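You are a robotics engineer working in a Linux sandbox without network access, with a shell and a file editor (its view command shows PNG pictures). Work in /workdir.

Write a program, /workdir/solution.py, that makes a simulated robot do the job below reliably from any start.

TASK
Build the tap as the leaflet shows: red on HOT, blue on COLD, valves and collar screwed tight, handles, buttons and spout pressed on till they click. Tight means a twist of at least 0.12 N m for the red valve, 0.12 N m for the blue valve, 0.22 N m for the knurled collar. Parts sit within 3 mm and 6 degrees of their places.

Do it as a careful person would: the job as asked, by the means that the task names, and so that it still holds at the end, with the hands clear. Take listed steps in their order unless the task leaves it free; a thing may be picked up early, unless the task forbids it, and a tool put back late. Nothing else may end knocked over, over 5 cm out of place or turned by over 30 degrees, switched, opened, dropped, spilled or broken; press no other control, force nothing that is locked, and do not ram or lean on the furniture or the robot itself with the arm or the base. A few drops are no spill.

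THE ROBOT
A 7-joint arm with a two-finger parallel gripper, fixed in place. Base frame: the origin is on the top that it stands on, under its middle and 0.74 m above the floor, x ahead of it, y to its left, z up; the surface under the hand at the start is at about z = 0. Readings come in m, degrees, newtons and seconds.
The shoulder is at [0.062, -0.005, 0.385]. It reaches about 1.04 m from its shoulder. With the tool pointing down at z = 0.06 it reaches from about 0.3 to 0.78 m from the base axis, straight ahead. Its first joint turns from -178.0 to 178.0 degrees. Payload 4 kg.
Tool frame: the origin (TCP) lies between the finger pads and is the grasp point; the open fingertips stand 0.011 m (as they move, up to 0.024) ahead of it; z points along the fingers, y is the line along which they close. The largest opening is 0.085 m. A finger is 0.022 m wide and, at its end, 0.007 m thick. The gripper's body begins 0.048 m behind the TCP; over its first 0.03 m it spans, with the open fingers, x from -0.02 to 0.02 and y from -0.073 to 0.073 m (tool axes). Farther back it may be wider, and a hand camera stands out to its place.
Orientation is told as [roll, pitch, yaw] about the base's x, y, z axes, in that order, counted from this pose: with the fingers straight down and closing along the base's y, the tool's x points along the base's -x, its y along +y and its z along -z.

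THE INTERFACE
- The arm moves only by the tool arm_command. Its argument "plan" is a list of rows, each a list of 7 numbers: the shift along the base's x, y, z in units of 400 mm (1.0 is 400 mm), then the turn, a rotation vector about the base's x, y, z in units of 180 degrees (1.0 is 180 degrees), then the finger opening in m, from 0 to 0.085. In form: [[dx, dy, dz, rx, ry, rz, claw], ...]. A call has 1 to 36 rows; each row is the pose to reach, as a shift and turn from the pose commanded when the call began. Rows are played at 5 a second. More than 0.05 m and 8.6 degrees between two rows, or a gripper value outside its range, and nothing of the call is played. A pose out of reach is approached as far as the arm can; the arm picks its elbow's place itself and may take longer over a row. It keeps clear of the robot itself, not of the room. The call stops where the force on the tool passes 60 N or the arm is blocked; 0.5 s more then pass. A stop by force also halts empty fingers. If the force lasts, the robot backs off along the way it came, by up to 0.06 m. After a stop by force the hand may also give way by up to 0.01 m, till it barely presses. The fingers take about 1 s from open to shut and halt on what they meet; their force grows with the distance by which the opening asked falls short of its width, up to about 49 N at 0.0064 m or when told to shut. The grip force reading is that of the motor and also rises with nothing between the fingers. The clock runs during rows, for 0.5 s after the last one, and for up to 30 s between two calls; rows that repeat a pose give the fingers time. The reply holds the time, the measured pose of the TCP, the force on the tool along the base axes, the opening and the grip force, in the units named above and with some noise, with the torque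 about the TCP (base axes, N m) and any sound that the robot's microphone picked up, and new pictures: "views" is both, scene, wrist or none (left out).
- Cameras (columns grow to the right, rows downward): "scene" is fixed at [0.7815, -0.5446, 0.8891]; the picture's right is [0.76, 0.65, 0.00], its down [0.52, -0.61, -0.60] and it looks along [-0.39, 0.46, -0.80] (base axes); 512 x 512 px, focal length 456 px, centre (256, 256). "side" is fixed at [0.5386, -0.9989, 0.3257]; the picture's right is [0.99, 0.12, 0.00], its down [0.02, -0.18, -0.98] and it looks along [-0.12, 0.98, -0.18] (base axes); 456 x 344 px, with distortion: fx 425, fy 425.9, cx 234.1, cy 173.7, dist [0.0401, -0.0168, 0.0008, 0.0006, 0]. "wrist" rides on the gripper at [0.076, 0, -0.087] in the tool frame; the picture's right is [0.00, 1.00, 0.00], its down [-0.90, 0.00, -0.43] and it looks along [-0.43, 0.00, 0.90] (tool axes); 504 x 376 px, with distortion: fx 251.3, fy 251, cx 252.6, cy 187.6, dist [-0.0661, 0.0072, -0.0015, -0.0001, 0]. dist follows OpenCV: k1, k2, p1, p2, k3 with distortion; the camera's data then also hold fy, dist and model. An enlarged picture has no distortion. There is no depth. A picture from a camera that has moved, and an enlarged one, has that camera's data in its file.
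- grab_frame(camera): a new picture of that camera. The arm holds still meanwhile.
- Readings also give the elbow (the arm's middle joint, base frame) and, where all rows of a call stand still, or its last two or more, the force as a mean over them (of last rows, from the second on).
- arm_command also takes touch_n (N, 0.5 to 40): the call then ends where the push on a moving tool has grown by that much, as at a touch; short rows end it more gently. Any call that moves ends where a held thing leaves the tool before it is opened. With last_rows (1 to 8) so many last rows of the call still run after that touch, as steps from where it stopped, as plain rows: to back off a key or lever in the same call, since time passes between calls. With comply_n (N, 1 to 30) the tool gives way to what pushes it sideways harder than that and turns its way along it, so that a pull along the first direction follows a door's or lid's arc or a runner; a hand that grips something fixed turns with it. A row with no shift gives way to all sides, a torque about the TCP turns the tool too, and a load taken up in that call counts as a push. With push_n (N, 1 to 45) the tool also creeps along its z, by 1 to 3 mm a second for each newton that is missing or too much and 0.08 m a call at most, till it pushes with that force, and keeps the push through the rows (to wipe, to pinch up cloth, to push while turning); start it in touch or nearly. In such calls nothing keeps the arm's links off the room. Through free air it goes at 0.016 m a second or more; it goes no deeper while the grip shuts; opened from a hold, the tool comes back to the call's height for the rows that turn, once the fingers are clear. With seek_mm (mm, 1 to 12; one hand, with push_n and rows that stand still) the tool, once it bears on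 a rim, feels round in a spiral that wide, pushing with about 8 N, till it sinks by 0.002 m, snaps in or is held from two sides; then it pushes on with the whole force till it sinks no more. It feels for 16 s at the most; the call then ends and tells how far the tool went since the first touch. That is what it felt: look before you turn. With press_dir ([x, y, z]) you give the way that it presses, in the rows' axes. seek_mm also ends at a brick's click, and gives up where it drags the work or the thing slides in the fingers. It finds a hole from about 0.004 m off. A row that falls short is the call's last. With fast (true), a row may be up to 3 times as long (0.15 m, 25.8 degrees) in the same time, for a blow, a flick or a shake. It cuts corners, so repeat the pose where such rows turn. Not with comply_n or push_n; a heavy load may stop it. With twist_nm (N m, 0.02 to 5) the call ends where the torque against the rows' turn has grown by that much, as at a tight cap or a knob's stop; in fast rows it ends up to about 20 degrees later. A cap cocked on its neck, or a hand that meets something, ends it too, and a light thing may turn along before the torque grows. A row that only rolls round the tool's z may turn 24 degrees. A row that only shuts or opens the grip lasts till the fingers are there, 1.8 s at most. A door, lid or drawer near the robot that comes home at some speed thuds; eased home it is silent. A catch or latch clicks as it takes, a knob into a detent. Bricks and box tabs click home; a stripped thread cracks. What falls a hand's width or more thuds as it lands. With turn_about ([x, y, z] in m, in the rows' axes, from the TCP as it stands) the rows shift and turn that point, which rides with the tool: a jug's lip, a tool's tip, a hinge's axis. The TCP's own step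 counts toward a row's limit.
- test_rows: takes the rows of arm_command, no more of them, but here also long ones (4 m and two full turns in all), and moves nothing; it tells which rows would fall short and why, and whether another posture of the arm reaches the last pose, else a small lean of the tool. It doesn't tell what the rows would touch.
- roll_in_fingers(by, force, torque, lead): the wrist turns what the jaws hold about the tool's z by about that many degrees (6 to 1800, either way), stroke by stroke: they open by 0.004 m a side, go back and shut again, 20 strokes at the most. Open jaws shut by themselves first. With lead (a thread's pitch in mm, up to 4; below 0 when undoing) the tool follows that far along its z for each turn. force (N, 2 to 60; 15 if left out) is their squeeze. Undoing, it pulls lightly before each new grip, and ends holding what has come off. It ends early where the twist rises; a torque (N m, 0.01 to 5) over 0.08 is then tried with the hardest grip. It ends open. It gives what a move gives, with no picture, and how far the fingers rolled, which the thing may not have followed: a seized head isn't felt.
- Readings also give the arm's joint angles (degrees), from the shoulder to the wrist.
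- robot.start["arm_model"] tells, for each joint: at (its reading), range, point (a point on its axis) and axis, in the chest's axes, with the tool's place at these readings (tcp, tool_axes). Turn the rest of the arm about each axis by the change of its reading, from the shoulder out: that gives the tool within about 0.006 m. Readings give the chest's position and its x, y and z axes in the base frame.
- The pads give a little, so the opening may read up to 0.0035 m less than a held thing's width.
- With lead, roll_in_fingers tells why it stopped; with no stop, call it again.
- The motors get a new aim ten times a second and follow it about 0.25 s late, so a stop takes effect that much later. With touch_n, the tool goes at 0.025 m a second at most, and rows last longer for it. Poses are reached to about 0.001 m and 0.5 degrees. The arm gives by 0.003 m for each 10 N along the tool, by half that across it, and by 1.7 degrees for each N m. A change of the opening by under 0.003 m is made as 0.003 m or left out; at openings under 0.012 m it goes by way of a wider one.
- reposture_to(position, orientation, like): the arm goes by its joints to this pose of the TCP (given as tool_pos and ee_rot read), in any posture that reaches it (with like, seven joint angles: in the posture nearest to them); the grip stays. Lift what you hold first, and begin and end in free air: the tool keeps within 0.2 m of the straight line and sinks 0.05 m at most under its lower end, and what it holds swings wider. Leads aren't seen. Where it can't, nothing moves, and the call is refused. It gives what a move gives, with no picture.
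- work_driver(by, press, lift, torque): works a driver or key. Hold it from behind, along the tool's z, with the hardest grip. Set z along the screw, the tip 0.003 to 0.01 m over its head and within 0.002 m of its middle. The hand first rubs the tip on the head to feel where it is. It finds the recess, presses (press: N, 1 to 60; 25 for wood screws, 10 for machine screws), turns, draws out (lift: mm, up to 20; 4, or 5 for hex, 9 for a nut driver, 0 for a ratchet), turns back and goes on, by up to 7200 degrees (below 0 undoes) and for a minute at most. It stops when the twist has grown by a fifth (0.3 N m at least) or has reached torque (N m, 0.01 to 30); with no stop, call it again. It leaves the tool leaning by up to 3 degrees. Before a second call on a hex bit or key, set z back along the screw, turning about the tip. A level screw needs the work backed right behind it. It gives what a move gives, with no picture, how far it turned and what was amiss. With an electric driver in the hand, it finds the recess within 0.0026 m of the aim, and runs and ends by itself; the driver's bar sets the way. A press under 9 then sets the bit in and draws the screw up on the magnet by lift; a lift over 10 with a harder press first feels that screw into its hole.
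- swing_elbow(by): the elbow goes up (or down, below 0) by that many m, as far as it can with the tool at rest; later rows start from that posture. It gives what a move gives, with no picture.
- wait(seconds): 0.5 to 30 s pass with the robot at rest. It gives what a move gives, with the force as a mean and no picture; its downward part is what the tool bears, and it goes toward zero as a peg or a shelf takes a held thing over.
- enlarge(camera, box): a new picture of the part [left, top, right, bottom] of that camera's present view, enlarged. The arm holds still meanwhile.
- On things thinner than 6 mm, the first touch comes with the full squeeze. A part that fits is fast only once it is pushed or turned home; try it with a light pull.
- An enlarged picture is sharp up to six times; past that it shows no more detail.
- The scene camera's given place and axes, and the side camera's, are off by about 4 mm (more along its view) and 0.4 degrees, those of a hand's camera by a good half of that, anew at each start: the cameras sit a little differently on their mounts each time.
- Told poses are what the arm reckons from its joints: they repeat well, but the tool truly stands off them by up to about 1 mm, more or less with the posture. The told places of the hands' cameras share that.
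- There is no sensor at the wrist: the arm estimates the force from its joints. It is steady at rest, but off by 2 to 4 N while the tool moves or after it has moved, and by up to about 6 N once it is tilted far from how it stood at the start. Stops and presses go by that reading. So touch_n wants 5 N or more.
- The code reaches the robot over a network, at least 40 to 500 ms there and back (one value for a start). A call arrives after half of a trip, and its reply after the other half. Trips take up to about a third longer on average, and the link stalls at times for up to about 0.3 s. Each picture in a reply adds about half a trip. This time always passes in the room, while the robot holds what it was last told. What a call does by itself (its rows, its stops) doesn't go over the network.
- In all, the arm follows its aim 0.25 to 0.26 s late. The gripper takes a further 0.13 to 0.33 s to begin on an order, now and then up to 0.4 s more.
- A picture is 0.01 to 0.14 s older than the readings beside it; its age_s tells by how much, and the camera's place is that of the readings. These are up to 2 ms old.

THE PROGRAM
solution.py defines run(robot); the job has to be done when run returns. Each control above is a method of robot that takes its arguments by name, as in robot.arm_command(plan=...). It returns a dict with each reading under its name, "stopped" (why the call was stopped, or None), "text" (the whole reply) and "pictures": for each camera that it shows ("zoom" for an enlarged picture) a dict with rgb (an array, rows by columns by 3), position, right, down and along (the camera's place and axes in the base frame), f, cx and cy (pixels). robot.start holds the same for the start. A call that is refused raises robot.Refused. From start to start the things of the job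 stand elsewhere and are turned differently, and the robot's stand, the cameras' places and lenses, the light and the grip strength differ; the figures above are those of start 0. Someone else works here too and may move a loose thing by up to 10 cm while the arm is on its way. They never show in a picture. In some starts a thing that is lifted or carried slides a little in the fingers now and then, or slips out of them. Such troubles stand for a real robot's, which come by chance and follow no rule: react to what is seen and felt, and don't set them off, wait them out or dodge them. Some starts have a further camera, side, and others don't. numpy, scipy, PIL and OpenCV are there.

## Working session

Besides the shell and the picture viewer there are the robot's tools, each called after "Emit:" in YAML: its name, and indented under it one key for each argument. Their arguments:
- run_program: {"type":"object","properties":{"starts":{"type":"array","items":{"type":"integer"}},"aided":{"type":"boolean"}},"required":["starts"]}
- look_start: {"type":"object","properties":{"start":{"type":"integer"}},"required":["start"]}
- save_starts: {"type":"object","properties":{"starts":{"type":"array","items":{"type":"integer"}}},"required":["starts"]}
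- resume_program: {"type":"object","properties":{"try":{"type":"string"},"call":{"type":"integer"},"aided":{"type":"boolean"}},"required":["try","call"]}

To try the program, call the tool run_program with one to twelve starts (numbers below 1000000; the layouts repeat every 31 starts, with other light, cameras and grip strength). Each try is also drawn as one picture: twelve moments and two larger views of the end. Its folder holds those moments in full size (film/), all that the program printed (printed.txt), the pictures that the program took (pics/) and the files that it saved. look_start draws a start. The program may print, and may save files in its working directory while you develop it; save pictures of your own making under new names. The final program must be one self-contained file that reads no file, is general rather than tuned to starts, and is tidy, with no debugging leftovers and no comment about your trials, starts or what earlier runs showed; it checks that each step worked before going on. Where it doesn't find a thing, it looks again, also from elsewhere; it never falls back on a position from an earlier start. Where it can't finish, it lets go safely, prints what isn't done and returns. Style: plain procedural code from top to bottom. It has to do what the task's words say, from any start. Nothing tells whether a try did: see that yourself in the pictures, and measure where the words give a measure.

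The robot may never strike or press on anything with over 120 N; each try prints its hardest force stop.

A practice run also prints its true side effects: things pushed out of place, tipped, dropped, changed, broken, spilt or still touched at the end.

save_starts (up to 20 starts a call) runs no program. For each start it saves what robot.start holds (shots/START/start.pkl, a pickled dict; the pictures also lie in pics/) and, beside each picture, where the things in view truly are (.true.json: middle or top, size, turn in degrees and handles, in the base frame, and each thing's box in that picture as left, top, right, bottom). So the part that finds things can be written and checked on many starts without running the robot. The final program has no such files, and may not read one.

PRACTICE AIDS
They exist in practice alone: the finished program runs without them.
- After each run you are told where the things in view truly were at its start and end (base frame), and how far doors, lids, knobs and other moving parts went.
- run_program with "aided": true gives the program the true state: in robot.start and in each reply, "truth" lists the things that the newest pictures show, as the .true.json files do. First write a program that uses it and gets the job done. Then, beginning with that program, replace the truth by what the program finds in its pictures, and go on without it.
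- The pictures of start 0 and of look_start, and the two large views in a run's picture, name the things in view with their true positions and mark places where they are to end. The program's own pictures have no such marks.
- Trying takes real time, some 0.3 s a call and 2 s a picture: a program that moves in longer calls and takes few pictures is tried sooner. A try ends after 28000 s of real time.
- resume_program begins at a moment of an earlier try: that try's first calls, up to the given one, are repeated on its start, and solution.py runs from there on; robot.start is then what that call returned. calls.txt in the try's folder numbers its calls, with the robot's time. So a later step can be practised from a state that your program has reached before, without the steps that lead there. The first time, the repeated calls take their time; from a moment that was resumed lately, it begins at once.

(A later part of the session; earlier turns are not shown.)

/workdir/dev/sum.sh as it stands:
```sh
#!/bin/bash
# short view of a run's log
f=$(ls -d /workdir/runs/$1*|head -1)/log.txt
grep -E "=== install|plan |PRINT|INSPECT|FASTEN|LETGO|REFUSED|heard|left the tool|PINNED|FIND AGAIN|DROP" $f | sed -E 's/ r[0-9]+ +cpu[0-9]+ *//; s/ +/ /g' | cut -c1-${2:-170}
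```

Emit:
run_program:
  starts: [137,138,139,140,141,142,143,144,145,146,147,148]

```text
start 137: the program ran to its end; ended at 882 s after 389 calls; force stops 0; side effects: none; picture: runs/053_start137/film.png
truly, at the start (base frame, m): valve shroud middle [0.627, -0.128, 0.01], turned -35.0 degrees; valve shroud middle [0.581, -0.422, 0.01], turned -42.0 degrees; white spout liner middle [0.581, 0.074, 0.016], turned 176.0 degrees; red valve middle [0.61, -0.213, 0.012], turned 145.0 degrees; red cross handle middle [0.358, 0.002, 0.011], turned -78.0 degrees; red index button middle [0.662, -0.298, 0.008], turned -170.0 degrees; blue valve middle [0.761, -0.249, 0.012], turned -170.0 degrees; blue cross handle middle [0.258, -0.271, 0.011], turned 44.0 degrees; blue index button middle [0.276, -0.116, 0.008], turned 83.0 degrees; knurled collar middle [0.444, -0.147, 0.012], turned -15.0 degrees; swan neck spout middle [0.738, -0.465, 0.081], turned 135.0 degrees; leaflet middle [0.404, -0.528, 0.133], turned 147.0 degrees
truly, at the end (base frame, m): valve shroud middle [0.622, -0.354, 0.08], turned -76.0 degrees; valve shroud middle [0.495, -0.227, 0.08], turned -33.0 degrees; white spout liner middle [0.559, -0.29, 0.076], turned 109.0 degrees; red valve middle [0.622, -0.354, 0.078], turned 105.0 degrees; red cross handle middle [0.622, -0.354, 0.104], turned -45.0 degrees; red index button middle [0.622, -0.354, 0.118], turned -47.0 degrees; blue valve middle [0.495, -0.226, 0.078], turned -180.0 degrees; blue cross handle middle [0.495, -0.226, 0.104], turned 45.0 degrees; blue index button middle [0.495, -0.226, 0.118], turned 136.0 degrees; knurled collar middle [0.559, -0.29, 0.083], turned -45.0 degrees; swan neck spout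 middle [0.594, -0.255, 0.131], turned 135.0 degrees; leaflet middle [0.404, -0.528, 0.133], turned 147.0 degrees
The tap is built.
real 692

start 138: the program ran to its end; ended at 1225 s after 563 calls; force stops 0; side effects: none; picture: runs/053_start138/film.png
truly, at the start (base frame, m): valve shroud middle [0.491, 0.255, 0.01], turned -89.0 degrees; valve shroud middle [0.765, 0.165, 0.01], turned 166.0 degrees; white spout liner middle [0.388, 0.221, 0.016], turned 1.0 degrees; red valve middle [0.264, 0.1, 0.012], turned -17.0 degrees; red cross handle middle [0.645, 0.333, 0.011], turned -13.0 degrees; red index button middle [0.835, 0.207, 0.008], turned 10.0 degrees; blue valve middle [0.567, 0.115, 0.012], turned -180.0 degrees; blue cross handle middle [0.718, 0.399, 0.011], turned 94.0 degrees; blue index button middle [0.604, 0.508, 0.008], turned 30.0 degrees; knurled collar middle [0.734, 0.264, 0.012], turned -92.0 degrees; swan neck spout middle [0.313, -0.03, 0.081], turned 45.0 degrees
truly, at the end (base frame, m): valve shroud middle [0.551, 0.213, 0.08], turned -91.0 degrees; valve shroud middle [0.424, 0.085, 0.08], turned -149.0 degrees; white spout liner middle [0.488, 0.149, 0.076], turned 155.0 degrees; red valve middle [0.424, 0.085, 0.078], turned -45.0 degrees; red cross handle middle [0.424, 0.085, 0.104], turned -45.0 degrees; red index button middle [0.424, 0.085, 0.118], turned 42.0 degrees; blue valve middle [0.551, 0.212, 0.078], turned -158.0 degrees; blue cross handle middle [0.551, 0.212, 0.104], turned 45.0 degrees; blue index button middle [0.551, 0.212, 0.118], turned 47.0 degrees; knurled collar middle [0.488, 0.149, 0.083], turned -60.0 degrees; swan neck spout middle [0.523, 0.113, 0.131], turned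 45.0 degrees; leaflet middle [0.318, 0.373, 0.133], turned 42.0 degrees
blue valve on COLD: it is not where it was
liner: it is not on its column
liner: it is not on its column
The tap is built.
real 1059

start 139: the program ran to its end; ended at 962 s after 407 calls; force stops 0; side effects: none; picture: runs/053_start139/film.png
truly, at the start (base frame, m): valve shroud middle [0.833, 0.337, 0.01], turned -155.0 degrees; valve shroud middle [0.397, 0.044, 0.01], turned -61.0 degrees; white spout liner middle [0.767, 0.193, 0.016], turned -38.0 degrees; red valve middle [0.407, 0.246, 0.013], turned -79.0 degrees; red cross handle middle [0.457, 0.342, 0.011], turned -141.0 degrees; red index button middle [0.67, 0.312, 0.008], turned 53.0 degrees; blue valve middle [0.623, 0.19, 0.012], turned -15.0 degrees; blue cross handle middle [0.55, 0.444, 0.011], turned 162.0 degrees; blue index button middle [0.679, 0.09, 0.008], turned 137.0 degrees; knurled collar middle [0.525, 0.126, 0.012], turned 178.0 degrees; swan neck spout middle [0.313, 0.04, 0.081], turned 45.0 degrees; leaflet middle [0.295, 0.464, 0.133], turned 33.0 degrees
truly, at the end (base frame, m): valve shroud middle [0.423, 0.156, 0.08], turned -64.0 degrees; valve shroud middle [0.552, 0.283, 0.08], turned -97.0 degrees; white spout liner middle [0.488, 0.219, 0.076], turned 14.0 degrees; red valve middle [0.424, 0.156, 0.078], turned 179.0 degrees; red cross handle middle [0.424, 0.156, 0.104], turned -135.0 degrees; red index button middle [0.424, 0.156, 0.118], turned 45.0 degrees; blue valve middle [0.551, 0.283, 0.078], turned 80.0 degrees; blue cross handle middle [0.551, 0.283, 0.104], turned 135.0 degrees; blue index button middle [0.551, 0.283, 0.118], turned 44.0 degrees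; knurled collar middle [0.488, 0.219, 0.083], turned -165.0 degrees; swan neck spout middle [0.523, 0.184, 0.131], turned 45.0 degrees; leaflet middle [0.295, 0.464, 0.133], turned 33.0 degrees
red valve on HOT: it is not where it was
liner: stopped in row 2: the held thing left the tool; the commanded pose is now the measured one
liner: stopped in row 2: the held thing left the tool; the commanded pose is now the measured one
The tap is built.
real 756

start 140: the program ran to its end; ended at 1065 s after 404 calls; force stops 0; side effects: none; picture: runs/053_start140/film.png
truly, at the start (base frame, m): valve shroud middle [0.579, 0.326, 0.01], turned -111.0 degrees; valve shroud middle [0.781, 0.459, 0.01], turned 21.0 degrees; white spout liner middle [0.293, 0.154, 0.016], turned -20.0 degrees; red valve middle [0.592, -0.073, 0.012], turned 147.0 degrees; red cross handle middle [0.454, 0.23, 0.011], turned -99.0 degrees; red index button middle [0.709, 0.181, 0.008], turned 115.0 degrees; blue valve middle [0.507, -0.087, 0.012], turned -157.0 degrees; blue cross handle middle [0.612, 0.089, 0.011], turned 57.0 degrees; blue index button middle [0.592, 0.158, 0.008], turned 157.0 degrees; knurled collar middle [0.666, 0.365, 0.012], turned 80.0 degrees; swan neck spout middle [0.313, -0.031, 0.081], turned 45.0 degrees
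truly, at the end (base frame, m): valve shroud middle [0.552, 0.212, 0.08], turned -134.0 degrees; valve shroud middle [0.425, 0.084, 0.08], turned 99.0 degrees; white spout liner middle [0.488, 0.149, 0.075], turned 2.0 degrees; red valve middle [0.424, 0.085, 0.078], turned -180.0 degrees; red cross handle middle [0.424, 0.085, 0.104], turned -135.0 degrees; red index button middle [0.424, 0.085, 0.118], turned 47.0 degrees; blue valve middle [0.552, 0.212, 0.078], turned 165.0 degrees; blue cross handle middle [0.552, 0.212, 0.104], turned 45.0 degrees; blue index button middle [0.552, 0.212, 0.118], turned 44.0 degrees; knurled collar middle [0.488, 0.148, 0.083], turned 97.0 degrees; swan neck spout middle [0.523, 0.113, 0.131], turned 45.0 degrees; leaflet middle [0.288, 0.353, 0.133], turned 43.0 degrees
red valve on HOT: the fingers did not close on it
red valve on HOT: it is not where it was
The tap is built.
real 814

start 141: the program ran to its end; ended at 1002 s after 376 calls; force stops 0; side effects: none; picture: runs/053_start141/film.png
truly, at the start (base frame, m): valve shroud middle [0.572, 0.279, 0.01], turned 75.0 degrees; valve shroud middle [0.456, 0.296, 0.01], turned -176.0 degrees; white spout liner middle [0.696, 0.022, 0.016], turned -32.0 degrees; red valve middle [0.426, 0.138, 0.012], turned 62.0 degrees; red cross handle middle [0.788, 0.268, 0.011], turned -26.0 degrees; red index button middle [0.344, 0.34, 0.008], turned -74.0 degrees; blue valve middle [0.364, -0.001, 0.012], turned 94.0 degrees; blue cross handle middle [0.613, 0.093, 0.011], turned -35.0 degrees; blue index button middle [0.832, 0.078, 0.008], turned -138.0 degrees; knurled collar middle [0.727, 0.1, 0.012], turned -173.0 degrees; swan neck spout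 middle [0.25, 0.207, 0.081], turned 0.0 degrees; leaflet middle [0.506, 0.478, 0.133], turned 0.0 degrees
truly, at the end (base frame, m): valve shroud middle [0.59, 0.211, 0.08], turned 62.0 degrees; valve shroud middle [0.41, 0.21, 0.08], turned 167.0 degrees; white spout liner middle [0.5, 0.21, 0.076], turned -8.0 degrees; red valve middle [0.41, 0.21, 0.078], turned -179.0 degrees; red cross handle middle [0.41, 0.21, 0.104], turned 0.0 degrees; red index button middle [0.41, 0.21, 0.118], turned -2.0 degrees; blue valve middle [0.59, 0.21, 0.078], turned 150.0 degrees; blue cross handle middle [0.59, 0.21, 0.104], turned -1.0 degrees; blue index button middle [0.59, 0.21, 0.118], turned 1.0 degrees; knurled collar middle [0.5, 0.21, 0.083], turned 164.0 degrees; swan neck spout middle [0.499, 0.16, 0.131], turned -1.0 degrees; leaflet middle [0.506, 0.478, 0.133], turned 0.0 degrees
The tap is built.
real 736

start 142: the program ran to its end; ended at 932 s after 381 calls; force stops 0; side effects: none; picture: runs/053_start142/film.png
truly, at the start (base frame, m): valve shroud middle [0.503, 0.459, 0.01], turned 86.0 degrees; valve shroud middle [0.372, 0.402, 0.01], turned 20.0 degrees; white spout liner middle [0.498, 0.162, 0.016], turned -142.0 degrees; red valve middle [0.247, 0.392, 0.012], turned 148.0 degrees; red cross handle middle [0.721, 0.062, 0.011], turned -43.0 degrees; red index button middle [0.479, 0.11, 0.008], turned 149.0 degrees; blue valve middle [0.398, 0.209, 0.012], turned -107.0 degrees; blue cross handle middle [0.653, 0.247, 0.011], turned -71.0 degrees; blue index button middle [0.776, 0.201, 0.008], turned -167.0 degrees; knurled collar middle [0.57, 0.149, 0.012], turned 49.0 degrees; swan neck spout middle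 [0.15, 0.307, 0.081], turned 0.0 degrees; leaflet middle [0.362, 0.618, 0.133], turned 0.0 degrees
truly, at the end (base frame, m): valve shroud middle [0.49, 0.309, 0.08], turned 65.0 degrees; valve shroud middle [0.311, 0.31, 0.08], turned -9.0 degrees; white spout liner middle [0.4, 0.31, 0.075], turned -134.0 degrees; red valve middle [0.31, 0.31, 0.078], turned -165.0 degrees; red cross handle middle [0.31, 0.31, 0.104], turned 0.0 degrees; red index button middle [0.31, 0.31, 0.118], turned -179.0 degrees; blue valve middle [0.49, 0.31, 0.078], turned 163.0 degrees; blue cross handle middle [0.49, 0.31, 0.104], turned -90.0 degrees; blue index button middle [0.49, 0.31, 0.118], turned 0.0 degrees; knurled collar middle [0.4, 0.31, 0.083], turned 53.0 degrees; swan neck spout middle [0.4, 0.26, 0.131], turned 0.0 degrees; leaflet middle [0.362, 0.618, 0.133], turned 0.0 degrees
The tap is built.
real 767

start 143: the program ran to its end; ended at 1098 s after 463 calls; force stops 0; side effects: none; picture: runs/053_start143/film.png
truly, at the start (base frame, m): valve shroud middle [0.63, -0.246, 0.01], turned 153.0 degrees; valve shroud middle [0.279, -0.219, 0.01], turned 14.0 degrees; white spout liner middle [0.428, 0.1, 0.016], turned 81.0 degrees; red valve middle [0.516, -0.174, 0.012], turned 59.0 degrees; red cross handle middle [0.747, -0.172, 0.011], turned -30.0 degrees; red index button middle [0.617, -0.072, 0.008], turned 101.0 degrees; blue valve middle [0.438, -0.127, 0.012], turned 24.0 degrees; blue cross handle middle [0.725, -0.285, 0.011], turned 48.0 degrees; blue index button middle [0.716, -0.383, 0.008], turned 134.0 degrees; knurled collar middle [0.464, -0.272, 0.012], turned -31.0 degrees; swan neck spout middle [0.323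, 0.111, 0.081], turned -45.0 degrees
truly, at the end (base frame, m): valve shroud middle [0.439, 0.0, 0.08], turned -143.0 degrees; valve shroud middle [0.566, -0.127, 0.08], turned 83.0 degrees; white spout liner middle [0.502, -0.064, 0.075], turned 48.0 degrees; red valve middle [0.438, 0.0, 0.078], turned 151.0 degrees; red cross handle middle [0.438, 0.0, 0.104], turned -45.0 degrees; red index button middle [0.439, 0.0, 0.12], turned -45.0 degrees; blue valve middle [0.566, -0.127, 0.078], turned 31.0 degrees; blue cross handle middle [0.566, -0.127, 0.104], turned 45.0 degrees; blue index button middle [0.566, -0.127, 0.118], turned -45.0 degrees; knurled collar middle [0.502, -0.064, 0.083], turned 10.0 degrees; swan neck spout middle [0.466, -0.098, 0.131], turned -46.0 degrees; leaflet middle [0.599, 0.166, 0.133], turned -44.0 degrees
red button on HOT: the fingers did not close on it
red button on HOT: it is not where it was
red button on HOT: it cannot be made out between the fingers
red button on HOT: it cannot be made out between the fingers
red button on HOT: it cannot be made out between the fingers
The tap is built.
real 915

start 144: the program ran to its end; ended at 934 s after 433 calls; force stops 0; side effects: none; picture: runs/053_start144/film.png
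truly, at the start (base frame, m): valve shroud middle [0.415, 0.111, 0.01], turned -62.0 degrees; valve shroud middle [0.573, 0.045, 0.01], turned -162.0 degrees; white spout liner middle [0.724, 0.24, 0.016], turned -34.0 degrees; red valve middle [0.49, -0.032, 0.012], turned -82.0 degrees; red cross handle middle [0.867, 0.149, 0.011], turned -6.0 degrees; red index button middle [0.466, 0.241, 0.008], turned 113.0 degrees; blue valve middle [0.492, -0.208, 0.012], turned -83.0 degrees; blue cross handle middle [0.639, 0.349, 0.011], turned -112.0 degrees; blue index button middle [0.782, 0.249, 0.008], turned 44.0 degrees; knurled collar middle [0.643, 0.098, 0.012], turned 91.0 degrees; swan neck spout middle [0.313, -0.101, 0.081], turned 45.0 degrees; leaflet middle [0.28, 0.304, 0.133], turned 41.0 degrees
truly, at the end (base frame, m): valve shroud middle [0.551, 0.142, 0.08], turned -50.0 degrees; valve shroud middle [0.425, 0.015, 0.08], turned -106.0 degrees; white spout liner middle [0.488, 0.078, 0.076], turned -7.0 degrees; red valve middle [0.424, 0.014, 0.078], turned 15.0 degrees; red cross handle middle [0.424, 0.014, 0.104], turned -135.0 degrees; red index button middle [0.424, 0.014, 0.118], turned 49.0 degrees; blue valve middle [0.551, 0.142, 0.078], turned 90.0 degrees; blue cross handle middle [0.551, 0.142, 0.104], turned -135.0 degrees; blue index button middle [0.551, 0.142, 0.118], turned 44.0 degrees; knurled collar middle [0.488, 0.078, 0.083], turned 67.0 degrees; swan neck spout middle [0.523, 0.042, 0.131], turned 45.0 degrees; leaflet middle [0.28, 0.304, 0.133], turned 41.0 degrees
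blue valve on COLD: the fingers did not close on it
blue valve on COLD: it is not where it was
The tap is built.
real 804

start 145: the program ran to its end; ended at 1227 s after 497 calls; force stops 0; side effects: none; picture: runs/053_start145/film.png
truly, at the start (base frame, m): valve shroud middle [0.754, 0.22, 0.01], turned -68.0 degrees; valve shroud middle [0.606, 0.1, 0.01], turned 144.0 degrees; white spout liner middle [0.683, 0.171, 0.016], turned 165.0 degrees; red valve middle [0.5, 0.259, 0.012], turned 130.0 degrees; red cross handle middle [0.676, 0.059, 0.011], turned 127.0 degrees; red index button middle [0.636, -0.033, 0.008], turned 24.0 degrees; blue valve middle [0.318, 0.046, 0.012], turned -63.0 degrees; blue cross handle middle [0.713, 0.536, 0.011], turned 104.0 degrees; blue index button middle [0.67, 0.291, 0.008], turned -26.0 degrees; knurled collar middle [0.539, -0.082, 0.012], turned 78.0 degrees; swan neck spout middle [0.313, -0.031, 0.081], turned 45.0 degrees; leaflet middle [0.286, 0.373, 0.133], turned 42.0 degrees
truly, at the end (base frame, m): valve shroud middle [0.425, 0.084, 0.08], turned -12.0 degrees; valve shroud middle [0.552, 0.211, 0.08], turned 173.0 degrees; white spout liner middle [0.488, 0.149, 0.076], turned 123.0 degrees; red valve middle [0.424, 0.085, 0.078], turned 45.0 degrees; red cross handle middle [0.424, 0.085, 0.104], turned 135.0 degrees; red index button middle [0.424, 0.085, 0.118], turned 47.0 degrees; blue valve middle [0.552, 0.212, 0.078], turned 0.0 degrees; blue cross handle middle [0.552, 0.212, 0.104], turned 45.0 degrees; blue index button middle [0.552, 0.212, 0.118], turned 44.0 degrees; knurled collar middle [0.488, 0.148, 0.083], turned 124.0 degrees; swan neck spout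 middle [0.523, 0.113, 0.131], turned 45.0 degrees; leaflet middle [0.286, 0.373, 0.133], turned 42.0 degrees
red valve on HOT: the fingers did not close on it
red valve on HOT: it is not where it was
The tap is built.
real 999

start 146: the program ran to its end; ended at 966 s after 433 calls; force stops 0; side effects: none; picture: runs/053_start146/film.png
truly, at the start (base frame, m): valve shroud middle [0.25, 0.458, 0.01], turned 47.0 degrees; valve shroud middle [0.376, 0.292, 0.01], turned 61.0 degrees; white spout liner middle [0.536, 0.118, 0.016], turned 40.0 degrees; red valve middle [0.769, 0.37, 0.012], turned -12.0 degrees; red cross handle middle [0.33, 0.106, 0.011], turned 48.0 degrees; red index button middle [0.468, 0.278, 0.008], turned 82.0 degrees; blue valve middle [0.789, 0.1, 0.012], turned 10.0 degrees; blue cross handle middle [0.119, 0.25, 0.011], turned -42.0 degrees; blue index button middle [0.301, 0.193, 0.008], turned -114.0 degrees; knurled collar middle [0.237, 0.257, 0.012], turned -50.0 degrees; swan neck spout middle [0.75, 0.194, 0.081], turned -180.0 degrees; leaflet middle [0.454, -0.122, 0.133], turned -167.0 degrees
truly, at the end (base frame, m): valve shroud middle [0.591, 0.191, 0.08], turned 56.0 degrees; valve shroud middle [0.411, 0.191, 0.08], turned 63.0 degrees; red valve middle [0.59, 0.19, 0.078], turned 60.0 degrees; red cross handle middle [0.59, 0.19, 0.104], turned 90.0 degrees; red index button middle [0.59, 0.19, 0.118], turned -1.0 degrees; blue valve middle [0.41, 0.19, 0.078], turned 0.0 degrees; blue cross handle middle [0.41, 0.19, 0.104], turned -90.0 degrees; blue index button middle [0.41, 0.19, 0.118], turned 179.0 degrees; knurled collar middle [0.5, 0.19, 0.083], turned -102.0 degrees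; swan neck spout middle [0.5, 0.24, 0.131], turned -180.0 degrees; leaflet middle [0.454, -0.122, 0.133], turned -167.0 degrees
The tap is built.
real 824

start 147: the program ran to its end; ended at 1138 s after 498 calls; force stops 0; side effects: none; picture: runs/053_start147/film.png
truly, at the start (base frame, m): valve shroud middle [0.494, -0.198, 0.01], turned -35.0 degrees; valve shroud middle [0.466, -0.131, 0.01], turned 134.0 degrees; white spout liner middle [0.699, -0.261, 0.016], turned 96.0 degrees; red valve middle [0.222, 0.013, 0.013], turned -74.0 degrees; red cross handle middle [0.588, -0.308, 0.011], turned 70.0 degrees; red index button middle [0.327, -0.212, 0.008], turned -118.0 degrees; blue valve middle [0.483, 0.084, 0.012], turned -138.0 degrees; blue cross handle middle [0.874, -0.219, 0.011], turned -139.0 degrees; blue index button middle [0.693, -0.347, 0.008], turned 107.0 degrees; knurled collar middle [0.762, -0.431, 0.012], turned 11.0 degrees; swan neck spout middle [0.323, 0.111, 0.081], turned -45.0 degrees; leaflet middle [0.609, 0.149, 0.133], turned -47.0 degrees
truly, at the end (base frame, m): valve shroud middle [0.439, 0.0, 0.08], turned -24.0 degrees; valve shroud middle [0.566, -0.128, 0.08], turned 151.0 degrees; white spout liner middle [0.502, -0.064, 0.075], turned 75.0 degrees; red valve middle [0.438, 0.0, 0.078], turned 135.0 degrees; red cross handle middle [0.438, 0.0, 0.104], turned 135.0 degrees; red index button middle [0.438, 0.0, 0.118], turned -44.0 degrees; blue valve middle [0.566, -0.127, 0.078], turned -179.0 degrees; blue cross handle middle [0.566, -0.127, 0.104], turned 135.0 degrees; blue index button middle [0.566, -0.127, 0.118], turned -49.0 degrees; knurled collar middle [0.502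, -0.064, 0.083], turned 72.0 degrees; swan neck spout middle [0.467, -0.099, 0.131], turned -45.0 degrees; leaflet middle [0.609, 0.149, 0.133], turned -47.0 degrees
The tap is built.
real 942

start 148: the program ran to its end; ended at 1234 s after 489 calls; force stops 0; side effects: none; picture: runs/053_start148/film.png
truly, at the start (base frame, m): valve shroud middle [0.357, 0.077, 0.01], turned -64.0 degrees; valve shroud middle [0.176, 0.429, 0.01], turned -24.0 degrees; white spout liner middle [0.393, 0.567, 0.016], turned -47.0 degrees; red valve middle [0.116, 0.56, 0.012], turned 17.0 degrees; red cross handle middle [0.422, 0.447, 0.011], turned -131.0 degrees; red index button middle [0.124, 0.675, 0.008], turned -52.0 degrees; blue valve middle [0.237, 0.558, 0.012], turned 144.0 degrees; blue cross handle middle [0.321, 0.247, 0.011], turned -96.0 degrees; blue index button middle [0.237, 0.361, 0.008], turned -155.0 degrees; knurled collar middle [0.038, 0.47, 0.012], turned -87.0 degrees; swan neck spout middle [0.307, 0.75, 0.081], turned -90.0 degrees
truly, at the end (base frame, m): valve shroud middle [0.311, 0.41, 0.08], turned -61.0 degrees; valve shroud middle [0.311, 0.59, 0.08], turned -11.0 degrees; white spout liner middle [0.31, 0.5, 0.076], turned -21.0 degrees; red valve middle [0.31, 0.59, 0.078], turned 120.0 degrees; red cross handle middle [0.31, 0.59, 0.104], turned -90.0 degrees; red index button middle [0.31, 0.59, 0.118], turned -90.0 degrees; blue valve middle [0.31, 0.41, 0.078], turned 30.0 degrees; blue cross handle middle [0.31, 0.41, 0.104], turned -90.0 degrees; blue index button middle [0.31, 0.41, 0.118], turned -89.0 degrees; knurled collar middle [0.31, 0.5, 0.083], turned -146.0 degrees; swan neck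 spout middle [0.307, 0.75, 0.081], turned -90.0 degrees
red button on HOT: the fingers did not close on it
red button on HOT: it is not where it was
red button on HOT: it cannot be made out between the fingers
spout: there is no room to grip it
spout: there is no room to grip it
spout: there is no room to grip it
spout: there is no room to grip it
spout: there is no room to grip it
spout: there is no room to grip it
spout: there is no room to grip it
spout: there is no room to grip it
spout: there is no room to grip it
Not done: spout
real 1109
```

```bash
cd /workdir; dev/sum.sh 053_start143 | sed -n '1,200p' | grep -n -A25 "install red button"; awk '/=== install red button/,/=== end red button/' runs/053_start143/log.txt | grep -v "look \[" | tail -60 | cut -c1-260
```

```text
43:[ 652 c254] === install red button on HOT
44-[ 652 c254] plan red button on HOT tool (86.7 78.0 31.0 | yaw -96.2 tilt 15.0) camup 0.26 width 0.019 open 0.035 J [ -2. 62. 0. 66. 11. 64. -145.] 
45-[ 673 c264] PRINT red button on HOT: the fingers did not close on it
46-[ 673 c264] plan red button on HOT tool (86.8 78.4 31.0 | yaw -79.4 tilt 15.0) camup 0.26 width 0.019 open 0.035 J [ -1. 61. 0. 70. 14. 59. -133.] 
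47-[ 676 c266] PRINT red button on HOT: it is not where it was
48-[ 679 c268] FIND AGAIN red button on HOT
49-[ 697 c276] PINNED red button on HOT (array([141. , 104.1, 7.4]), '(141.0 104.1 -0.6 | yaw 42.1 tilt 0.1)') 
50-[ 697 c276] plan red button on HOT tool (141.0 104.1 28.6 | yaw -47.9 tilt 0.1) camup 0.00 width 0.019 open 0.035 J [ -8. 62. 0. 65. 0. 53. -85.] 
51-[ 721 c287] PRINT red button on HOT: it cannot be made out between the fingers
52-[ 723 c290] PRINT red button on HOT: it cannot be made out between the fingers
53-[ 725 c293] PRINT red button on HOT: it cannot be made out between the fingers
54-[ 735 c298] LETGO red button on HOT (200.1 -100.0 -0.7 | yaw -59.8 tilt 0.3)
55-[ 750 c306] PINNED red button on HOT (array([200.1, -99.9, 7.7]), '(200.0 -100.0 -0.3 | yaw 45.6 tilt 0.7)') 
56-[ 750 c306] plan red button on HOT tool (200.2 -99.9 28.8 | yaw 60.6 tilt 0.3) camup -0.00 width 0.019 open 0.035 J [-29. 58. 0. 76. -0. 46. 44.] 
57-[ 788 c324] LETGO red button on HOT (-90.0 0.0 112.0 | yaw 0.0 tilt 0.0)
58-[ 789 c325] . arm_c 1 (-90.4 2.5 142.7 | yaw -56.6 tilt 0.1) w34.4 F [-0.7 -0.1 1.4] J [ 1 34 1 119 -1 27 -101] >> heard: snap
59-[ 793 c329] INSPECT red button on HOT (-89.7 -0.2 111.4 | yaw -0.4 tilt 0.1)
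60-[ 801 c333] FASTEN red button on HOT True (-89.7 -0.2 111.9 | yaw -0.4 tilt 0.1)
61-[ 804 c336] INSPECT red button on HOT (-89.5 -0.3 111.6 | yaw -0.3 tilt 0.1)
62-[ 804 c336] === install blue button on COLD
63-[ 804 c336] plan blue button on COLD tool (371.9 -73.8 30.9 | yaw 0.3 tilt 15.0) camup 0.26 width 0.019 open 0.035 J [-28. 70. 0. 46. 6. 49. -20.] 
64-[ 840 c355] LETGO blue button on COLD (90.0 0.0 112.0 | yaw -0.0 tilt 0.0)
65-[ 845 c360] INSPECT blue button on COLD (89.6 -0.1 111.2 | yaw 0.7 tilt 0.4)
66-[ 852 c363] . arm_c 12 (90.5 0.2 149.7 | yaw -177.9 tilt 0.4) w0.0 F [-8.9 2. 29.3] J [-14 45 0 90 -1 45 152] {'push_n': 30, 'press_dir': [0, 0, -1]} >> heard: snap
67-[ 853 c364] FASTEN blue button on COLD True (89.6 -0.1 110.4 | yaw 0.7 tilt 0.4)
68-[ 856 c367] INSPECT blue button on COLD (89.6 -0.0 110.4 | yaw 0.7 tilt 0.5)
[ 762 c308 r661  cpu112]    . arm_c 2 (200.9 -99.9 83.8 | yaw 60.8 tilt 0.4) w35.3 F [ 0.7 -0.4  2. ] J [-31  58  -4  76   5  46  41]  
[ 762 c309 r661  cpu112]       fit #218 c309 edges 0.92 moved [0.1 0.  0. ] [-0.1 -0.2 -0.2]
[ 762 c309 r661  cpu112]     like wrist red button on HOT 0.92 (200.1 -99.9 -0.3 | yaw 42.3 tilt 0.5)
[ 762 c309 r661  cpu113]     letter (78, np.float32(0.96827847))
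[ 764 c310 r662  cpu113]    . arm_c 1 (200.4 -99.4 59.8 | yaw 60.7 tilt 0.4) w35.3 F [-0.5 -1.6  1.9] J [-31  60  -4  76   5  44  41]  
[ 765 c311 r663  cpu113]    . arm_c 1 (200.6 -99.6 58.5 | yaw 60.7 tilt 0.4) w35.3 F [-1.4 -1.2  1. ] J [-31  60  -4  76   5  44  41]  
[ 767 c312 r663  cpu113]    . arm_c 6 (200.4 -100.2 28.2 | yaw 60.7 tilt 0.4) w35.3 F [-0.1 -1.3  4. ] J [-31  63  -4  76   5  41  41] {'touch_n': 12} 
[ 769 c313 r664  cpu113]    . arm_c 1 (200.2 -100.2 28.3 | yaw 60.7 tilt 0.4) w18.7 F [ 0.  -1.3  4.1] J [-31  63  -4  76   5  41  41]  
[ 770 c314 r665  cpu113]    . arm_c 3 (200.1 -100.2 83.9 | yaw 60.7 tilt 0.4) w18.7 F [-2.4 -1.4  0.2] J [-31  58  -4  76   5  46  41]  
[ 770 c314 r666  cpu113]     route 2 0.02
[ 771 c315 r667  cpu113]    . arm_c 3 (200.4 -100.3 164.6 | yaw 60.7 tilt 0.4) w18.7 F [-0.6 -1.6  0.9] J [-31  51  -5  74   4  55  41]  
[ 771 c315 r667  cpu113]     route 2 0.02
[ 780 c316 r673  cpu113]    . repos 0 (-90.6 1.4 173.7 | yaw -59.7 tilt 0.5) w18.7 F [-1.  -2.1  0.7] J [   2   30    2  118   -1   32 -104]  
[ 781 c317 r673  cpu113]    . arm_c 1 (-90.5 -0.5 173.0 | yaw -59.7 tilt 0.5) w18.7 F [-0.3 -1.7  1.5] J [   2   30    2  118   -1   32 -104]  
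[ 781 c318 r674  cpu113]   hold before [ 0.1  0.  28.6] [ 0.011 -0.003 -1.   ]
[ 781 c319 r675  cpu113]       fit #220 c319 edges 0.59 moved [-0.9 -1.9 -1. ] [-0.6 -0.  -0. ]
[ 781 c319 r675  cpu113]       fit #222 c319 edges 0.23 moved [-0.1 -1.4  1.9] [0.4 0.5 1.2]
[ 781 c319 r675  cpu114]     letter (-3, np.float32(0.96404445))
[ 781 c319 r675  cpu114]   hold [ 2.3  0.4 29.6] [ 0.001  0.    -1.   ]
[ 781 c319 r676  cpu114]       fit #223 c318 edges 0.51 moved [ 0.1 -0.1  0. ] [0. 0. 0.]
[ 783 c320 r677  cpu114]    . arm_c 1 (-90.9 2.1 174.7 | yaw -56.6 tilt 0.1) w18.7 F [-0.5 -2.2  0.9] J [   1   30    1  118   -1   32 -101]  
[ 783 c321 r678  cpu114]   hold before [ 2.3  0.4 29.6] [ 0.001  0.    -1.   ]
[ 783 c322 r678  cpu114]       fit #225 c322 edges 0.57 moved [-0.5 -0.  -0.2] [-0.1 -0.1  0. ]
[ 783 c322 r678  cpu114]       fit #227 c322 edges 0.36 moved [-0.4  0.   0.4] [ 1.6 -0.7 -1. ]
[ 783 c322 r679  cpu115]     letter (0, np.float32(0.9669785))
[ 783 c322 r679  cpu115]   hold [ 2.4  0.9 29.7] [ 0.001  0.002 -1.   ]
[ 783 c322 r679  cpu115]       fit #228 c321 edges 0.51 moved [-0.2 -0.   0. ] [0. 0. 0.]
[ 786 c323 r681  cpu115]    . arm_c 1 (-90.7 1.9 148.3 | yaw -56.6 tilt 0.1) w18.4 F [-1.2 -0.4  1.6] J [   1   33    1  119   -1   28 -101]  
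[ 788 c324 r682  cpu115]    . arm_c 4 (-90.4 2.5 142.8 | yaw -56.6 tilt 0.1) w18.4 F [-0.9 -0.1  2.5] J [   1   34    1  119   -1   27 -101] {'touch_n': 10} 
[ 788 c324 r682  cpu115]   LETGO red button on HOT (-90.0 0.0 112.0 | yaw 0.0 tilt 0.0)
[ 789 c325 r683  cpu115]    . arm_c 1 (-90.4 2.5 142.7 | yaw -56.6 tilt 0.1) w34.4 F [-0.7 -0.1  1.4] J [   1   34    1  119   -1   27 -101]  >> heard: snap
[ 790 c326 r683  cpu115]    . arm_c 3 (-91.4 2.4 187.5 | yaw -56.6 tilt 0.1) w34.4 F [-1.7 -1.4  1.3] J [   1   28    2  117   -1   35 -101]  
[ 792 c327 r684  cpu115]    . arm_c 1 (-91.3 2.5 187.2 | yaw -56.6 tilt 0.1) w50.4 F [-1.7 -1.4  1.4] J [   1   28    2  117   -1   35 -101]  
[ 793 c328 r684  cpu115]    . arm_c 1 (-89.9 -0.5 178.5 | yaw -56.6 tilt 0.1) w50.4 F [-1.1 -0.4  2.3] J [   1   29    2  118   -1   33 -100]  
[ 793 c329 r685  cpu116]       fit #229 c329 edges 0.54 moved [ 0.1 -0.1  0. ] [0. 0. 0.]
[ 793 c329 r685  cpu116]       fit #230 c329 edges 0.68 moved [ 0.2 -0.5 -0.6] [ 0.   0.1 -0.4]
[ 793 c329 r685  cpu116]     like wrist red button on HOT 0.68 (-89.5 -0.2 111.4 | yaw -0.4 tilt 0.1)
[ 793 c329 r685  cpu116]       fit #231 c329 edges 0.66 moved [ 0.1 -0.8 -3.1] [-0.1  0.1 -0. ]
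[ 793 c329 r685  cpu116]     like wrist red button on HOT 0.66 (-89.4 -0.5 111.9 | yaw -0.0 tilt 0.1)
[ 793 c329 r685  cpu116]       fit #232 c329 edges 0.65 moved [ 0.3 -0.2  1.8] [ 0.2 -0.1  0.2]
[ 793 c329 r685  cpu116]     like wrist red button on HOT 0.65 (-89.7 0.1 110.8 | yaw 0.2 tilt 0.2)
[ 793 c329 r686  cpu116]     letter (-180, np.float32(0.9766987))
[ 793 c329 r686  cpu116]   INSPECT red button on HOT (-89.7 -0.2 111.4 | yaw -0.4 tilt 0.1)
[ 796 c330 r687  cpu116]    . arm_c 1 (-89.9 -0.5 178.4 | yaw -56.6 tilt 0.1) w0.0 F [-1.1 -0.4  2.3] J [   1   29    2  118   -1   33 -100]  
[ 797 c331 r688  cpu116]    . arm_c 1 (-90.3 -0.4 156.2 | yaw -56.6 tilt 0.1) w0.0 F [-3.3 -0.9  3.5] J [   1   32    2  119   -2   29 -100]  
[ 800 c332 r690  cpu116]    . arm_c 12 (-90.0 0.3 151.2 | yaw -56.6 tilt 0.2) w0.0 F [-7.3 -2.6 29.1] J [   1   33    2  119   -2   28 -100] {'push_n': 30, 'press_dir': [0, 0, -1]} 
[ 801 c333 r690  cpu116]    . arm_c 2 (-90.6 -0.4 199.6 | yaw -56.5 tilt 0.1) w0.0 F [-1.2 -0.3 -0.8] J [   2   26    3  117   -2   37 -100]  
[ 801 c333 r690  cpu116]   FASTEN red button on HOT True (-89.7 -0.2 111.9 | yaw -0.4 tilt 0.1)
[ 803 c334 r691  cpu116]    . arm_c 1 (-90.1 -0.5 199.5 | yaw -56.6 tilt 0.1) w50.0 F [-1.  -0.3 -0.8] J [   2   27    3  117   -2   37 -100]  
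[ 804 c335 r692  cpu116]    . arm_c 1 (-90.5 0.2 177.5 | yaw -56.5 tilt 0.1) w50.0 F [-2.1 -2.1  2.5] J [  2  29   3 118  -2  33 -99]  
[ 804 c336 r692  cpu117]       fit #233 c336 edges 0.51 moved [-0.2  0.2  0. ] [0. 0. 0.]
[ 804 c336 r692  cpu117]       fit #234 c336 edges 0.66 moved [-0.2  0.  -0.3] [-0.1 -0.1  0.1]
[ 804 c336 r692  cpu117]     like wrist red button on HOT 0.66 (-89.8 -0.3 111.6 | yaw -0.3 tilt 0.1)
[ 804 c336 r693  cpu117]       fit #235 c336 edges 0.63 moved [-0.2 -0.2 -2.7] [-0.2 -0.1 -1.3]
[ 804 c336 r693  cpu117]     like wrist red button on HOT 0.63 (-89.6 -0.6 112.1 | yaw -1.6 tilt 0.2)
[ 804 c336 r693  cpu117]       fit #236 c336 edges 0.65 moved [-0.1  0.4  2.2] [ 0.1 -0.1  0.2]
[ 804 c336 r693  cpu117]     like wrist red button on HOT 0.65 (-90.0 -0.0 111.0 | yaw -0.1 tilt 0.1)
[ 804 c336 r693  cpu117]     letter (-180, np.float32(0.978132))
[ 804 c336 r693  cpu117]   INSPECT red button on HOT (-89.5 -0.3 111.6 | yaw -0.3 tilt 0.1)
[ 804 c336 r693  cpu117] === end red button on HOT True
```

```bash
cd /workdir; grep KNOWN runs/053_start148/log.txt; awk '/=== install spout/,0' runs/053_start148/log.txt | grep -v "look \[" | head -70 | cut -c1-240; ls runs/053_start148 | grep -v fit_
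```

```text
[  73 c59  r177  cpu34 ]   KNOWN tap (array([0.3105, 0.5008, 0.041 ]), -90.0, '(0.0 -0.0 0.0 | yaw -0.0 tilt 0.0)')
[  73 c59  r177  cpu34 ]   KNOWN leaflet (array([0.6106, 0.4113, 0.1278]), -99.6, '(89.1 300.4 -3.3 | yaw -9.6 tilt 0.1)')
[  73 c59  r177  cpu34 ]   KNOWN rack (array([0.1868, 0.6713, 0.0072]), 89.7, '(-170.5 -123.8 -0.8 | yaw 179.8 tilt 0.9)')
[  73 c59  r177  cpu34 ]   KNOWN holder (array([0.367 , 0.7474, 0.016 ]), -90.7, '(-246.7 56.3 0.0 | yaw -0.7 tilt 0.0)')
[  73 c59  r177  cpu34 ]   KNOWN red valve on HOT (array([0.1163, 0.5624, 0.012 ]), 16.4, '(-88.4 -202.2 12.1 | yaw 106.5 tilt 90.3)')
[  73 c59  r177  cpu34 ]   KNOWN blue valve on COLD (array([0.2378, 0.5599, 0.012 ]), 143.3, '(-36.7 -89.6 12.0 | yaw -126.7 tilt 89.8)')
[  73 c59  r177  cpu34 ]   KNOWN shroud on HOT (array([0.1756, 0.431 , 0.0095]), 3.4, '(69.9 -134.8 -0.5 | yaw 93.5 tilt 0.8)')
[  73 c59  r177  cpu34 ]   KNOWN shroud on COLD (array([0.3544, 0.0793, 0.0098]), 6.2, '(421.5 44.2 -0.2 | yaw 96.3 tilt 0.4)')
[  73 c59  r177  cpu34 ]   KNOWN red handle on HOT (array([0.4217, 0.4479, 0.0107]), 48.8, '(52.7 111.1 -0.3 | yaw 138.8 tilt 0.2)')
[  73 c59  r177  cpu34 ]   KNOWN blue handle on COLD (array([0.3196, 0.2487, 0.0108]), -6.0, '(252.0 9.2 -0.2 | yaw 84.0 tilt 0.3)')
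[  73 c59  r177  cpu34 ]   KNOWN red button on HOT (array([0.1256, 0.677 , 0.008 ]), 0.1, '(-176.1 -185.0 -0.0 | yaw 90.1 tilt 0.0)')
[  73 c59  r177  cpu34 ]   KNOWN blue button on COLD (array([0.2364, 0.3636, 0.008 ]), 6.1, '(137.2 -74.0 -0.0 | yaw 96.2 tilt 0.1)')
[  73 c59  r177  cpu34 ]   KNOWN liner (array([0.3926, 0.5679, 0.0156]), 6.2, '(-67.1 82.1 0.0 | yaw 96.2 tilt 0.2)')
[  73 c59  r177  cpu34 ]   KNOWN collar (array([0.0379, 0.473 , 0.0119]), 6.2, '(28.1 -272.6 -0.2 | yaw 96.2 tilt 0.8)')
[  73 c59  r177  cpu34 ]   KNOWN spout (array([0.3091, 0.749 , 0.0785]), -90.7, '(-246.7 56.3 6.6 | yaw -0.7 tilt 5.6)')
[ 903 c397 r779  cpu103] === install spout
[ 903 c397 r781  cpu105]   plan spout NO GRIP
[ 903 c397 r783  cpu106] PRINT spout: there is no room to grip it
[ 908 c398 r784  cpu106]    . arm_c 2 (-1.2 -0.4 224.1 | yaw 49.3 tilt 0.2) w63.3 F [-0.6  0.4  0.1] J [ 74  44  19  77 -15  62 -93]  
[ 910 c399 r785  cpu106]    . arm_c 1 (-0.7 -0.3 224.9 | yaw 49.3 tilt 0.1) w85.0 F [-1.4  0.5  0. ] J [ 74  44  19  77 -15  62 -93]  
[ 910 c399 r785  cpu106]   FIND AGAIN spout
[ 910 c401 r787  cpu107]       match spout 0.75 (-249.3 54.2 4.5 | yaw 0.0 tilt 3.0)
[ 910 c401 r787  cpu107]   PIN spout [-249.   -0.   79.]
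[ 910 c401 r789  cpu107]     route 2 0.02
[ 915 c402 r790  cpu107]    . repos 0 (-214.2 -42.4 363.1 | yaw 131.7 tilt 29.8) w85.0 F [-1.4  1.9 -1.4] J [ 82  47   1  50  21  61 -46]  
[ 916 c403 r791  cpu107]    . arm_c 1 (-213.8 -40.8 363.3 | yaw 131.5 tilt 29.9) w85.0 F [-1.8  1.8 -1.7] J [ 81  47   1  50  21  61 -46]  
[ 916 c404 r801  cpu115]     route 2 0.02
[ 926 c405 r805  cpu115]    . repos 0 (-202.0 164.3 357.3 | yaw 166.2 tilt 56.1) w85.0 F [-4.3  3.6 -1.4] J [ 62  44   2  77  48   5 -40]  
[ 930 c406 r806  cpu115]    . repos 0 (-64.3 36.2 298.1 | yaw -168.9 tilt 60.1) w85.0 F [-2.6  4.5  3.5] J [ 42  40   1 104  85 -50 -43]  
[ 931 c407 r807  cpu115]    . arm_c 1 (-64.6 36.3 298.1 | yaw -168.9 tilt 60.1) w85.0 F [-2.9  4.6  3.6] J [ 42  40   1 104  85 -50 -43]  
[ 931 c408 r817  cpu124]       fit #249 c404 edges 0.75 moved [0.3 0.1 1.6] [-0.   0.1 -0.4]
[ 931 c408 r817  cpu124]     like wrist spout 0.75 (-249.0 52.6 5.9 | yaw -0.4 tilt 2.9)
[ 931 c408 r817  cpu124]       fit #251 c404 edges 0.54 moved [-0.2 -0.5  1.6] [-0.5  0.6 -0.5]
[ 931 c408 r817  cpu124]     like wrist spout 0.54 (-248.6 -57.7 6.6 | yaw 179.5 tilt 3.7)
[ 931 c408 r817  cpu124]       fit #253 c404 edges 0.10 moved [-0.4 -0.1 -0. ] [-0.1  0.4 -0.8]
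[ 931 c408 r817  cpu124]     like wrist spout 0.10 (-230.1 57.0 11.4 | yaw 101.3 tilt 90.0)
[ 931 c408 r817  cpu124]       fit #255 c404 edges 0.11 moved [-1.6  1.6  0.3] [-0.4  0.3  2.1]
[ 931 c408 r817  cpu124]     like wrist spout 0.11 (-323.7 72.3 11.6 | yaw 149.5 tilt 90.0)
[ 931 c408 r817  cpu125]       fit #257 c404 edges 0.12 moved [0.4 2.1 0.4] [ 0.6 -0.2 -0.7]
[ 931 c408 r817  cpu125]     like wrist spout 0.12 (-368.4 -82.6 12.5 | yaw 161.8 tilt 89.9)
[ 931 c408 r818  cpu125]       fit #259 c404 edges 0.75 moved [-1.3  0.   4.2] [-0.   2.1 -0.4]
[ 931 c408 r818  cpu125]     like wrist spout 0.75 (-249.0 52.7 6.0 | yaw -0.4 tilt 2.9)
[ 931 c408 r818  cpu125]       fit #261 c404 edges 0.55 moved [-2.6 -3.7  1.8] [-2.9 -2.4 -0.5]
[ 931 c408 r818  cpu125]     like wrist spout 0.55 (-252.3 -62.3 9.8 | yaw 179.7 tilt 6.7)
[ 931 c408 r818  cpu125]       fit #263 c404 edges 0.48 moved [-0.8  1.8  0.5] [ 1.5 -5.7  0.7]
[ 931 c408 r818  cpu125]     like wrist spout 0.48 (-253.7 11.9 -8.1 | yaw 0.0 tilt 20.4)
[ 931 c408 r818  cpu126]       fit #265 c404 edges 0.43 moved [-2.8 -0.4 -2. ] [-0.9 -0.7 -1.7]
[ 931 c408 r818  cpu126]     like wrist spout 0.43 (-248.1 65.1 14.8 | yaw 179.6 tilt 66.7)
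[ 931 c408 r819  cpu126]       fit #267 c404 edges 0.44 moved [ 1.8 -0.2 -1. ] [-0.3 -1.  -1.3]
[ 931 c408 r819  cpu126]     like wrist spout 0.44 (-248.9 -3.7 -8.9 | yaw 179.5 tilt 27.0)
[ 931 c408 r819  cpu126]   PINNED spout (array([-249.4,   -1.8,   80.5]), '(-249.0 52.6 5.9 | yaw -0.4 tilt 2.9)') 
[ 931 c408 r820  cpu128]   plan spout NO GRIP
[ 931 c408 r821  cpu129] PRINT spout: there is no room to grip it
[ 946 c409 r827  cpu129]    . arm_c 3 (-64.5 36.3 378.9 | yaw -168.8 tilt 60.1) w85.0 F [-2.8  2.4  1.8] J [ 43  32   2 100  96 -50 -59]  
[ 946 c409 r827  cpu129]   FIND AGAIN spout
[ 946 c411 r828  cpu129]       match spout 0.75 (-249.3 54.2 4.5 | yaw 0.0 tilt 3.0)
[ 946 c411 r829  cpu129]   PIN spout [-249.   -0.   79.]
[ 946 c411 r829  cpu130]     route 2 0.02
[ 950 c412 r831  cpu130]    . repos 0 (-134.4 -7.6 364.1 | yaw -165.8 tilt 45.9) w85.0 F [-2.1  1.9  2.4] J [ 53  39   2  76 126 -55 -96]  
[ 953 c413 r832  cpu130]    . repos 0 (-196.5 8.9 362.7 | yaw -168.3 tilt 30.1) w85.0 F [-1.9  2.1  1.8] J [  64   47    5   51  153  -61 -131]  
[ 954 c414 r832  cpu130]    . arm_c 1 (-196.0 10.5 363.5 | yaw -168.3 tilt 30.2) w85.0 F [-1.8  1.9  2.2] J [  64   47    5   51  153  -61 -130]  
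[ 954 c415 r839  cpu136]     route 2 0.02
[ 963 c416 r842  cpu136]    . repos 0 (-423.8 -82.9 479.4 | yaw 174.4 tilt 72.3) w85.0 F [-4.1  4.   1.2] J [  79   54    6   48  118  -13 -121]  
[ 966 c417 r843  cpu136]    . repos 0 (-416.2 -93.2 462.0 | yaw 86.8 tilt 80.2) w85.0 F [-3.6  4.3 -1.1] J [  92   60    2   44   91   37 -115]  
[ 970 c418 r845  cpu136]    . repos 0 (-211.8 -187.4 298.1 | yaw 101.4 tilt 60.1) w85.0 F [-2.7  2.8 -4.2] J [ 107   67    0   40   60   86 -108]  
[ 971 c419 r845  cpu136]    . arm_c 1 (-211.4 -185.6 298.0 | yaw 101.4 tilt 60.1) w85.0 F [-3.4  2.7 -4. ] J [ 107   67    0   40   60   86 -108]  
[ 971 c420 r856  cpu147]       fit #269 c415 edges 0.57 moved [-0.3 -0.2 -0.4] [-1.4 -0.6  0.4]
[ 971 c420 r856  cpu147]     like wrist spout 0.57 (-247.7 52.1 4.6 | yaw 0.4 tilt 3.8)
[ 971 c420 r856  cpu147]       fit #271 c415 edges 0.38 moved [-0.2 -0.2 -0.5] [ 1.5  1.7 -0.2]
[ 971 c420 r856  cpu147]     like wrist spout 0.38 (-252.1 -61.5 5.6 | yaw 179.8 tilt 4.9)
[ 971 c420 r856  cpu147]       fit #273 c415 edges 0.15 moved [-0.  -2.7  0. ] [ 0.2  0.1 -0.8]
[ 971 c420 r856  cpu147]     like wrist spout 0.15 (-260.7 -56.1 12.0 | yaw -152.9 tilt 90.1)
[ 971 c420 r856  cpu147]       fit #275 c415 edges 0.13 moved [-1.4 -0.9 -0. ] [-0.   0.1  0.5]
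[ 971 c420 r857  cpu147]     like wrist spout 0.13 (-259.5 -77.7 11.8 | yaw 110.0 tilt 90.1)
[ 971 c420 r857  cpu147]       fit #277 c415 edges 0.13 moved [ 0.9 -2.9 -0.2] [-0.6  0.1 -0.5]
[ 971 c420 r857  cpu147]     like wrist spout 0.13 (-132.1 -37.6 12.3 | yaw -8.5 tilt 90.6)
[ 971 c420 r857  cpu147]       fit #279 c415 edges 0.56 moved [ 0.3 -0.  -0.8] [-1.4  4.   0.3]
[ 971 c420 r857  cpu147]     like wrist spout 0.56 (-247.8 54.5 5.6 | yaw 0.3 tilt 5.2)
[ 971 c420 r857  cpu148]       fit #281 c415 edges 0.35 moved [-1.7 -0.9  0.6] [ 0.3 -2.6  0.5]
[ 971 c420 r857  cpu148]     like wrist spout 0.35 (-258.7 -49.3 -2.2 | yaw -179.3 tilt 5.0)
[ 971 c420 r857  cpu148]       fit #283 c415 edges 0.36 moved [ 1.5 -1.6 -0.6] [ 0.3 -1.9  1.8]
[ 971 c420 r857  cpu148]     like wrist spout 0.36 (-265.1 -19.5 -13.1 | yaw 0.8 tilt 38.6)
[ 971 c420 r858  cpu148]       fit #285 c415 edges 0.39 moved [ 1.9 -1.5  0.7] [-0.6  3.1 -2.6]
[ 971 c420 r858  cpu148]     like wrist spout 0.39 (-264.1 46.6 -11.3 | yaw -177.7 tilt 54.4)
[ 971 c420 r858  cpu148]       fit #287 c415 edges 0.34 moved [1.9 3.5 1. ] [ 3.8 -0.9  5.3]
calls.txt
film
film.png
log.txt
pics
printed.txt
solution.py
state_00_c59.pkl
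state_01_c98.pkl
state_02_c157.pkl
state_03_c179.pkl
state_04_c200.pkl
state_05_c228.pkl
state_06_c255.pkl
state_07_c309.pkl
state_08_c337.pkl
state_09_c368.pkl
state_10_c397.pkl
state_end_c489.pkl
state_lost_c270.pkl
state_lost_c399.pkl
state_lost_c409.pkl
state_lost_c421.pkl
state_lost_c430.pkl
state_lost_c441.pkl
state_lost_c452.pkl
state_lost_c463.pkl
state_lost_c476.pkl
state_pin_c113.pkl
state_pin_c272.pkl
state_pin_c401.pkl
state_pin_c411.pkl
state_pin_c423.pkl
state_pin_c432.pkl
state_pin_c443.pkl
state_pin_c454.pkl
state_pin_c465.pkl
state_pin_c478.pkl
```

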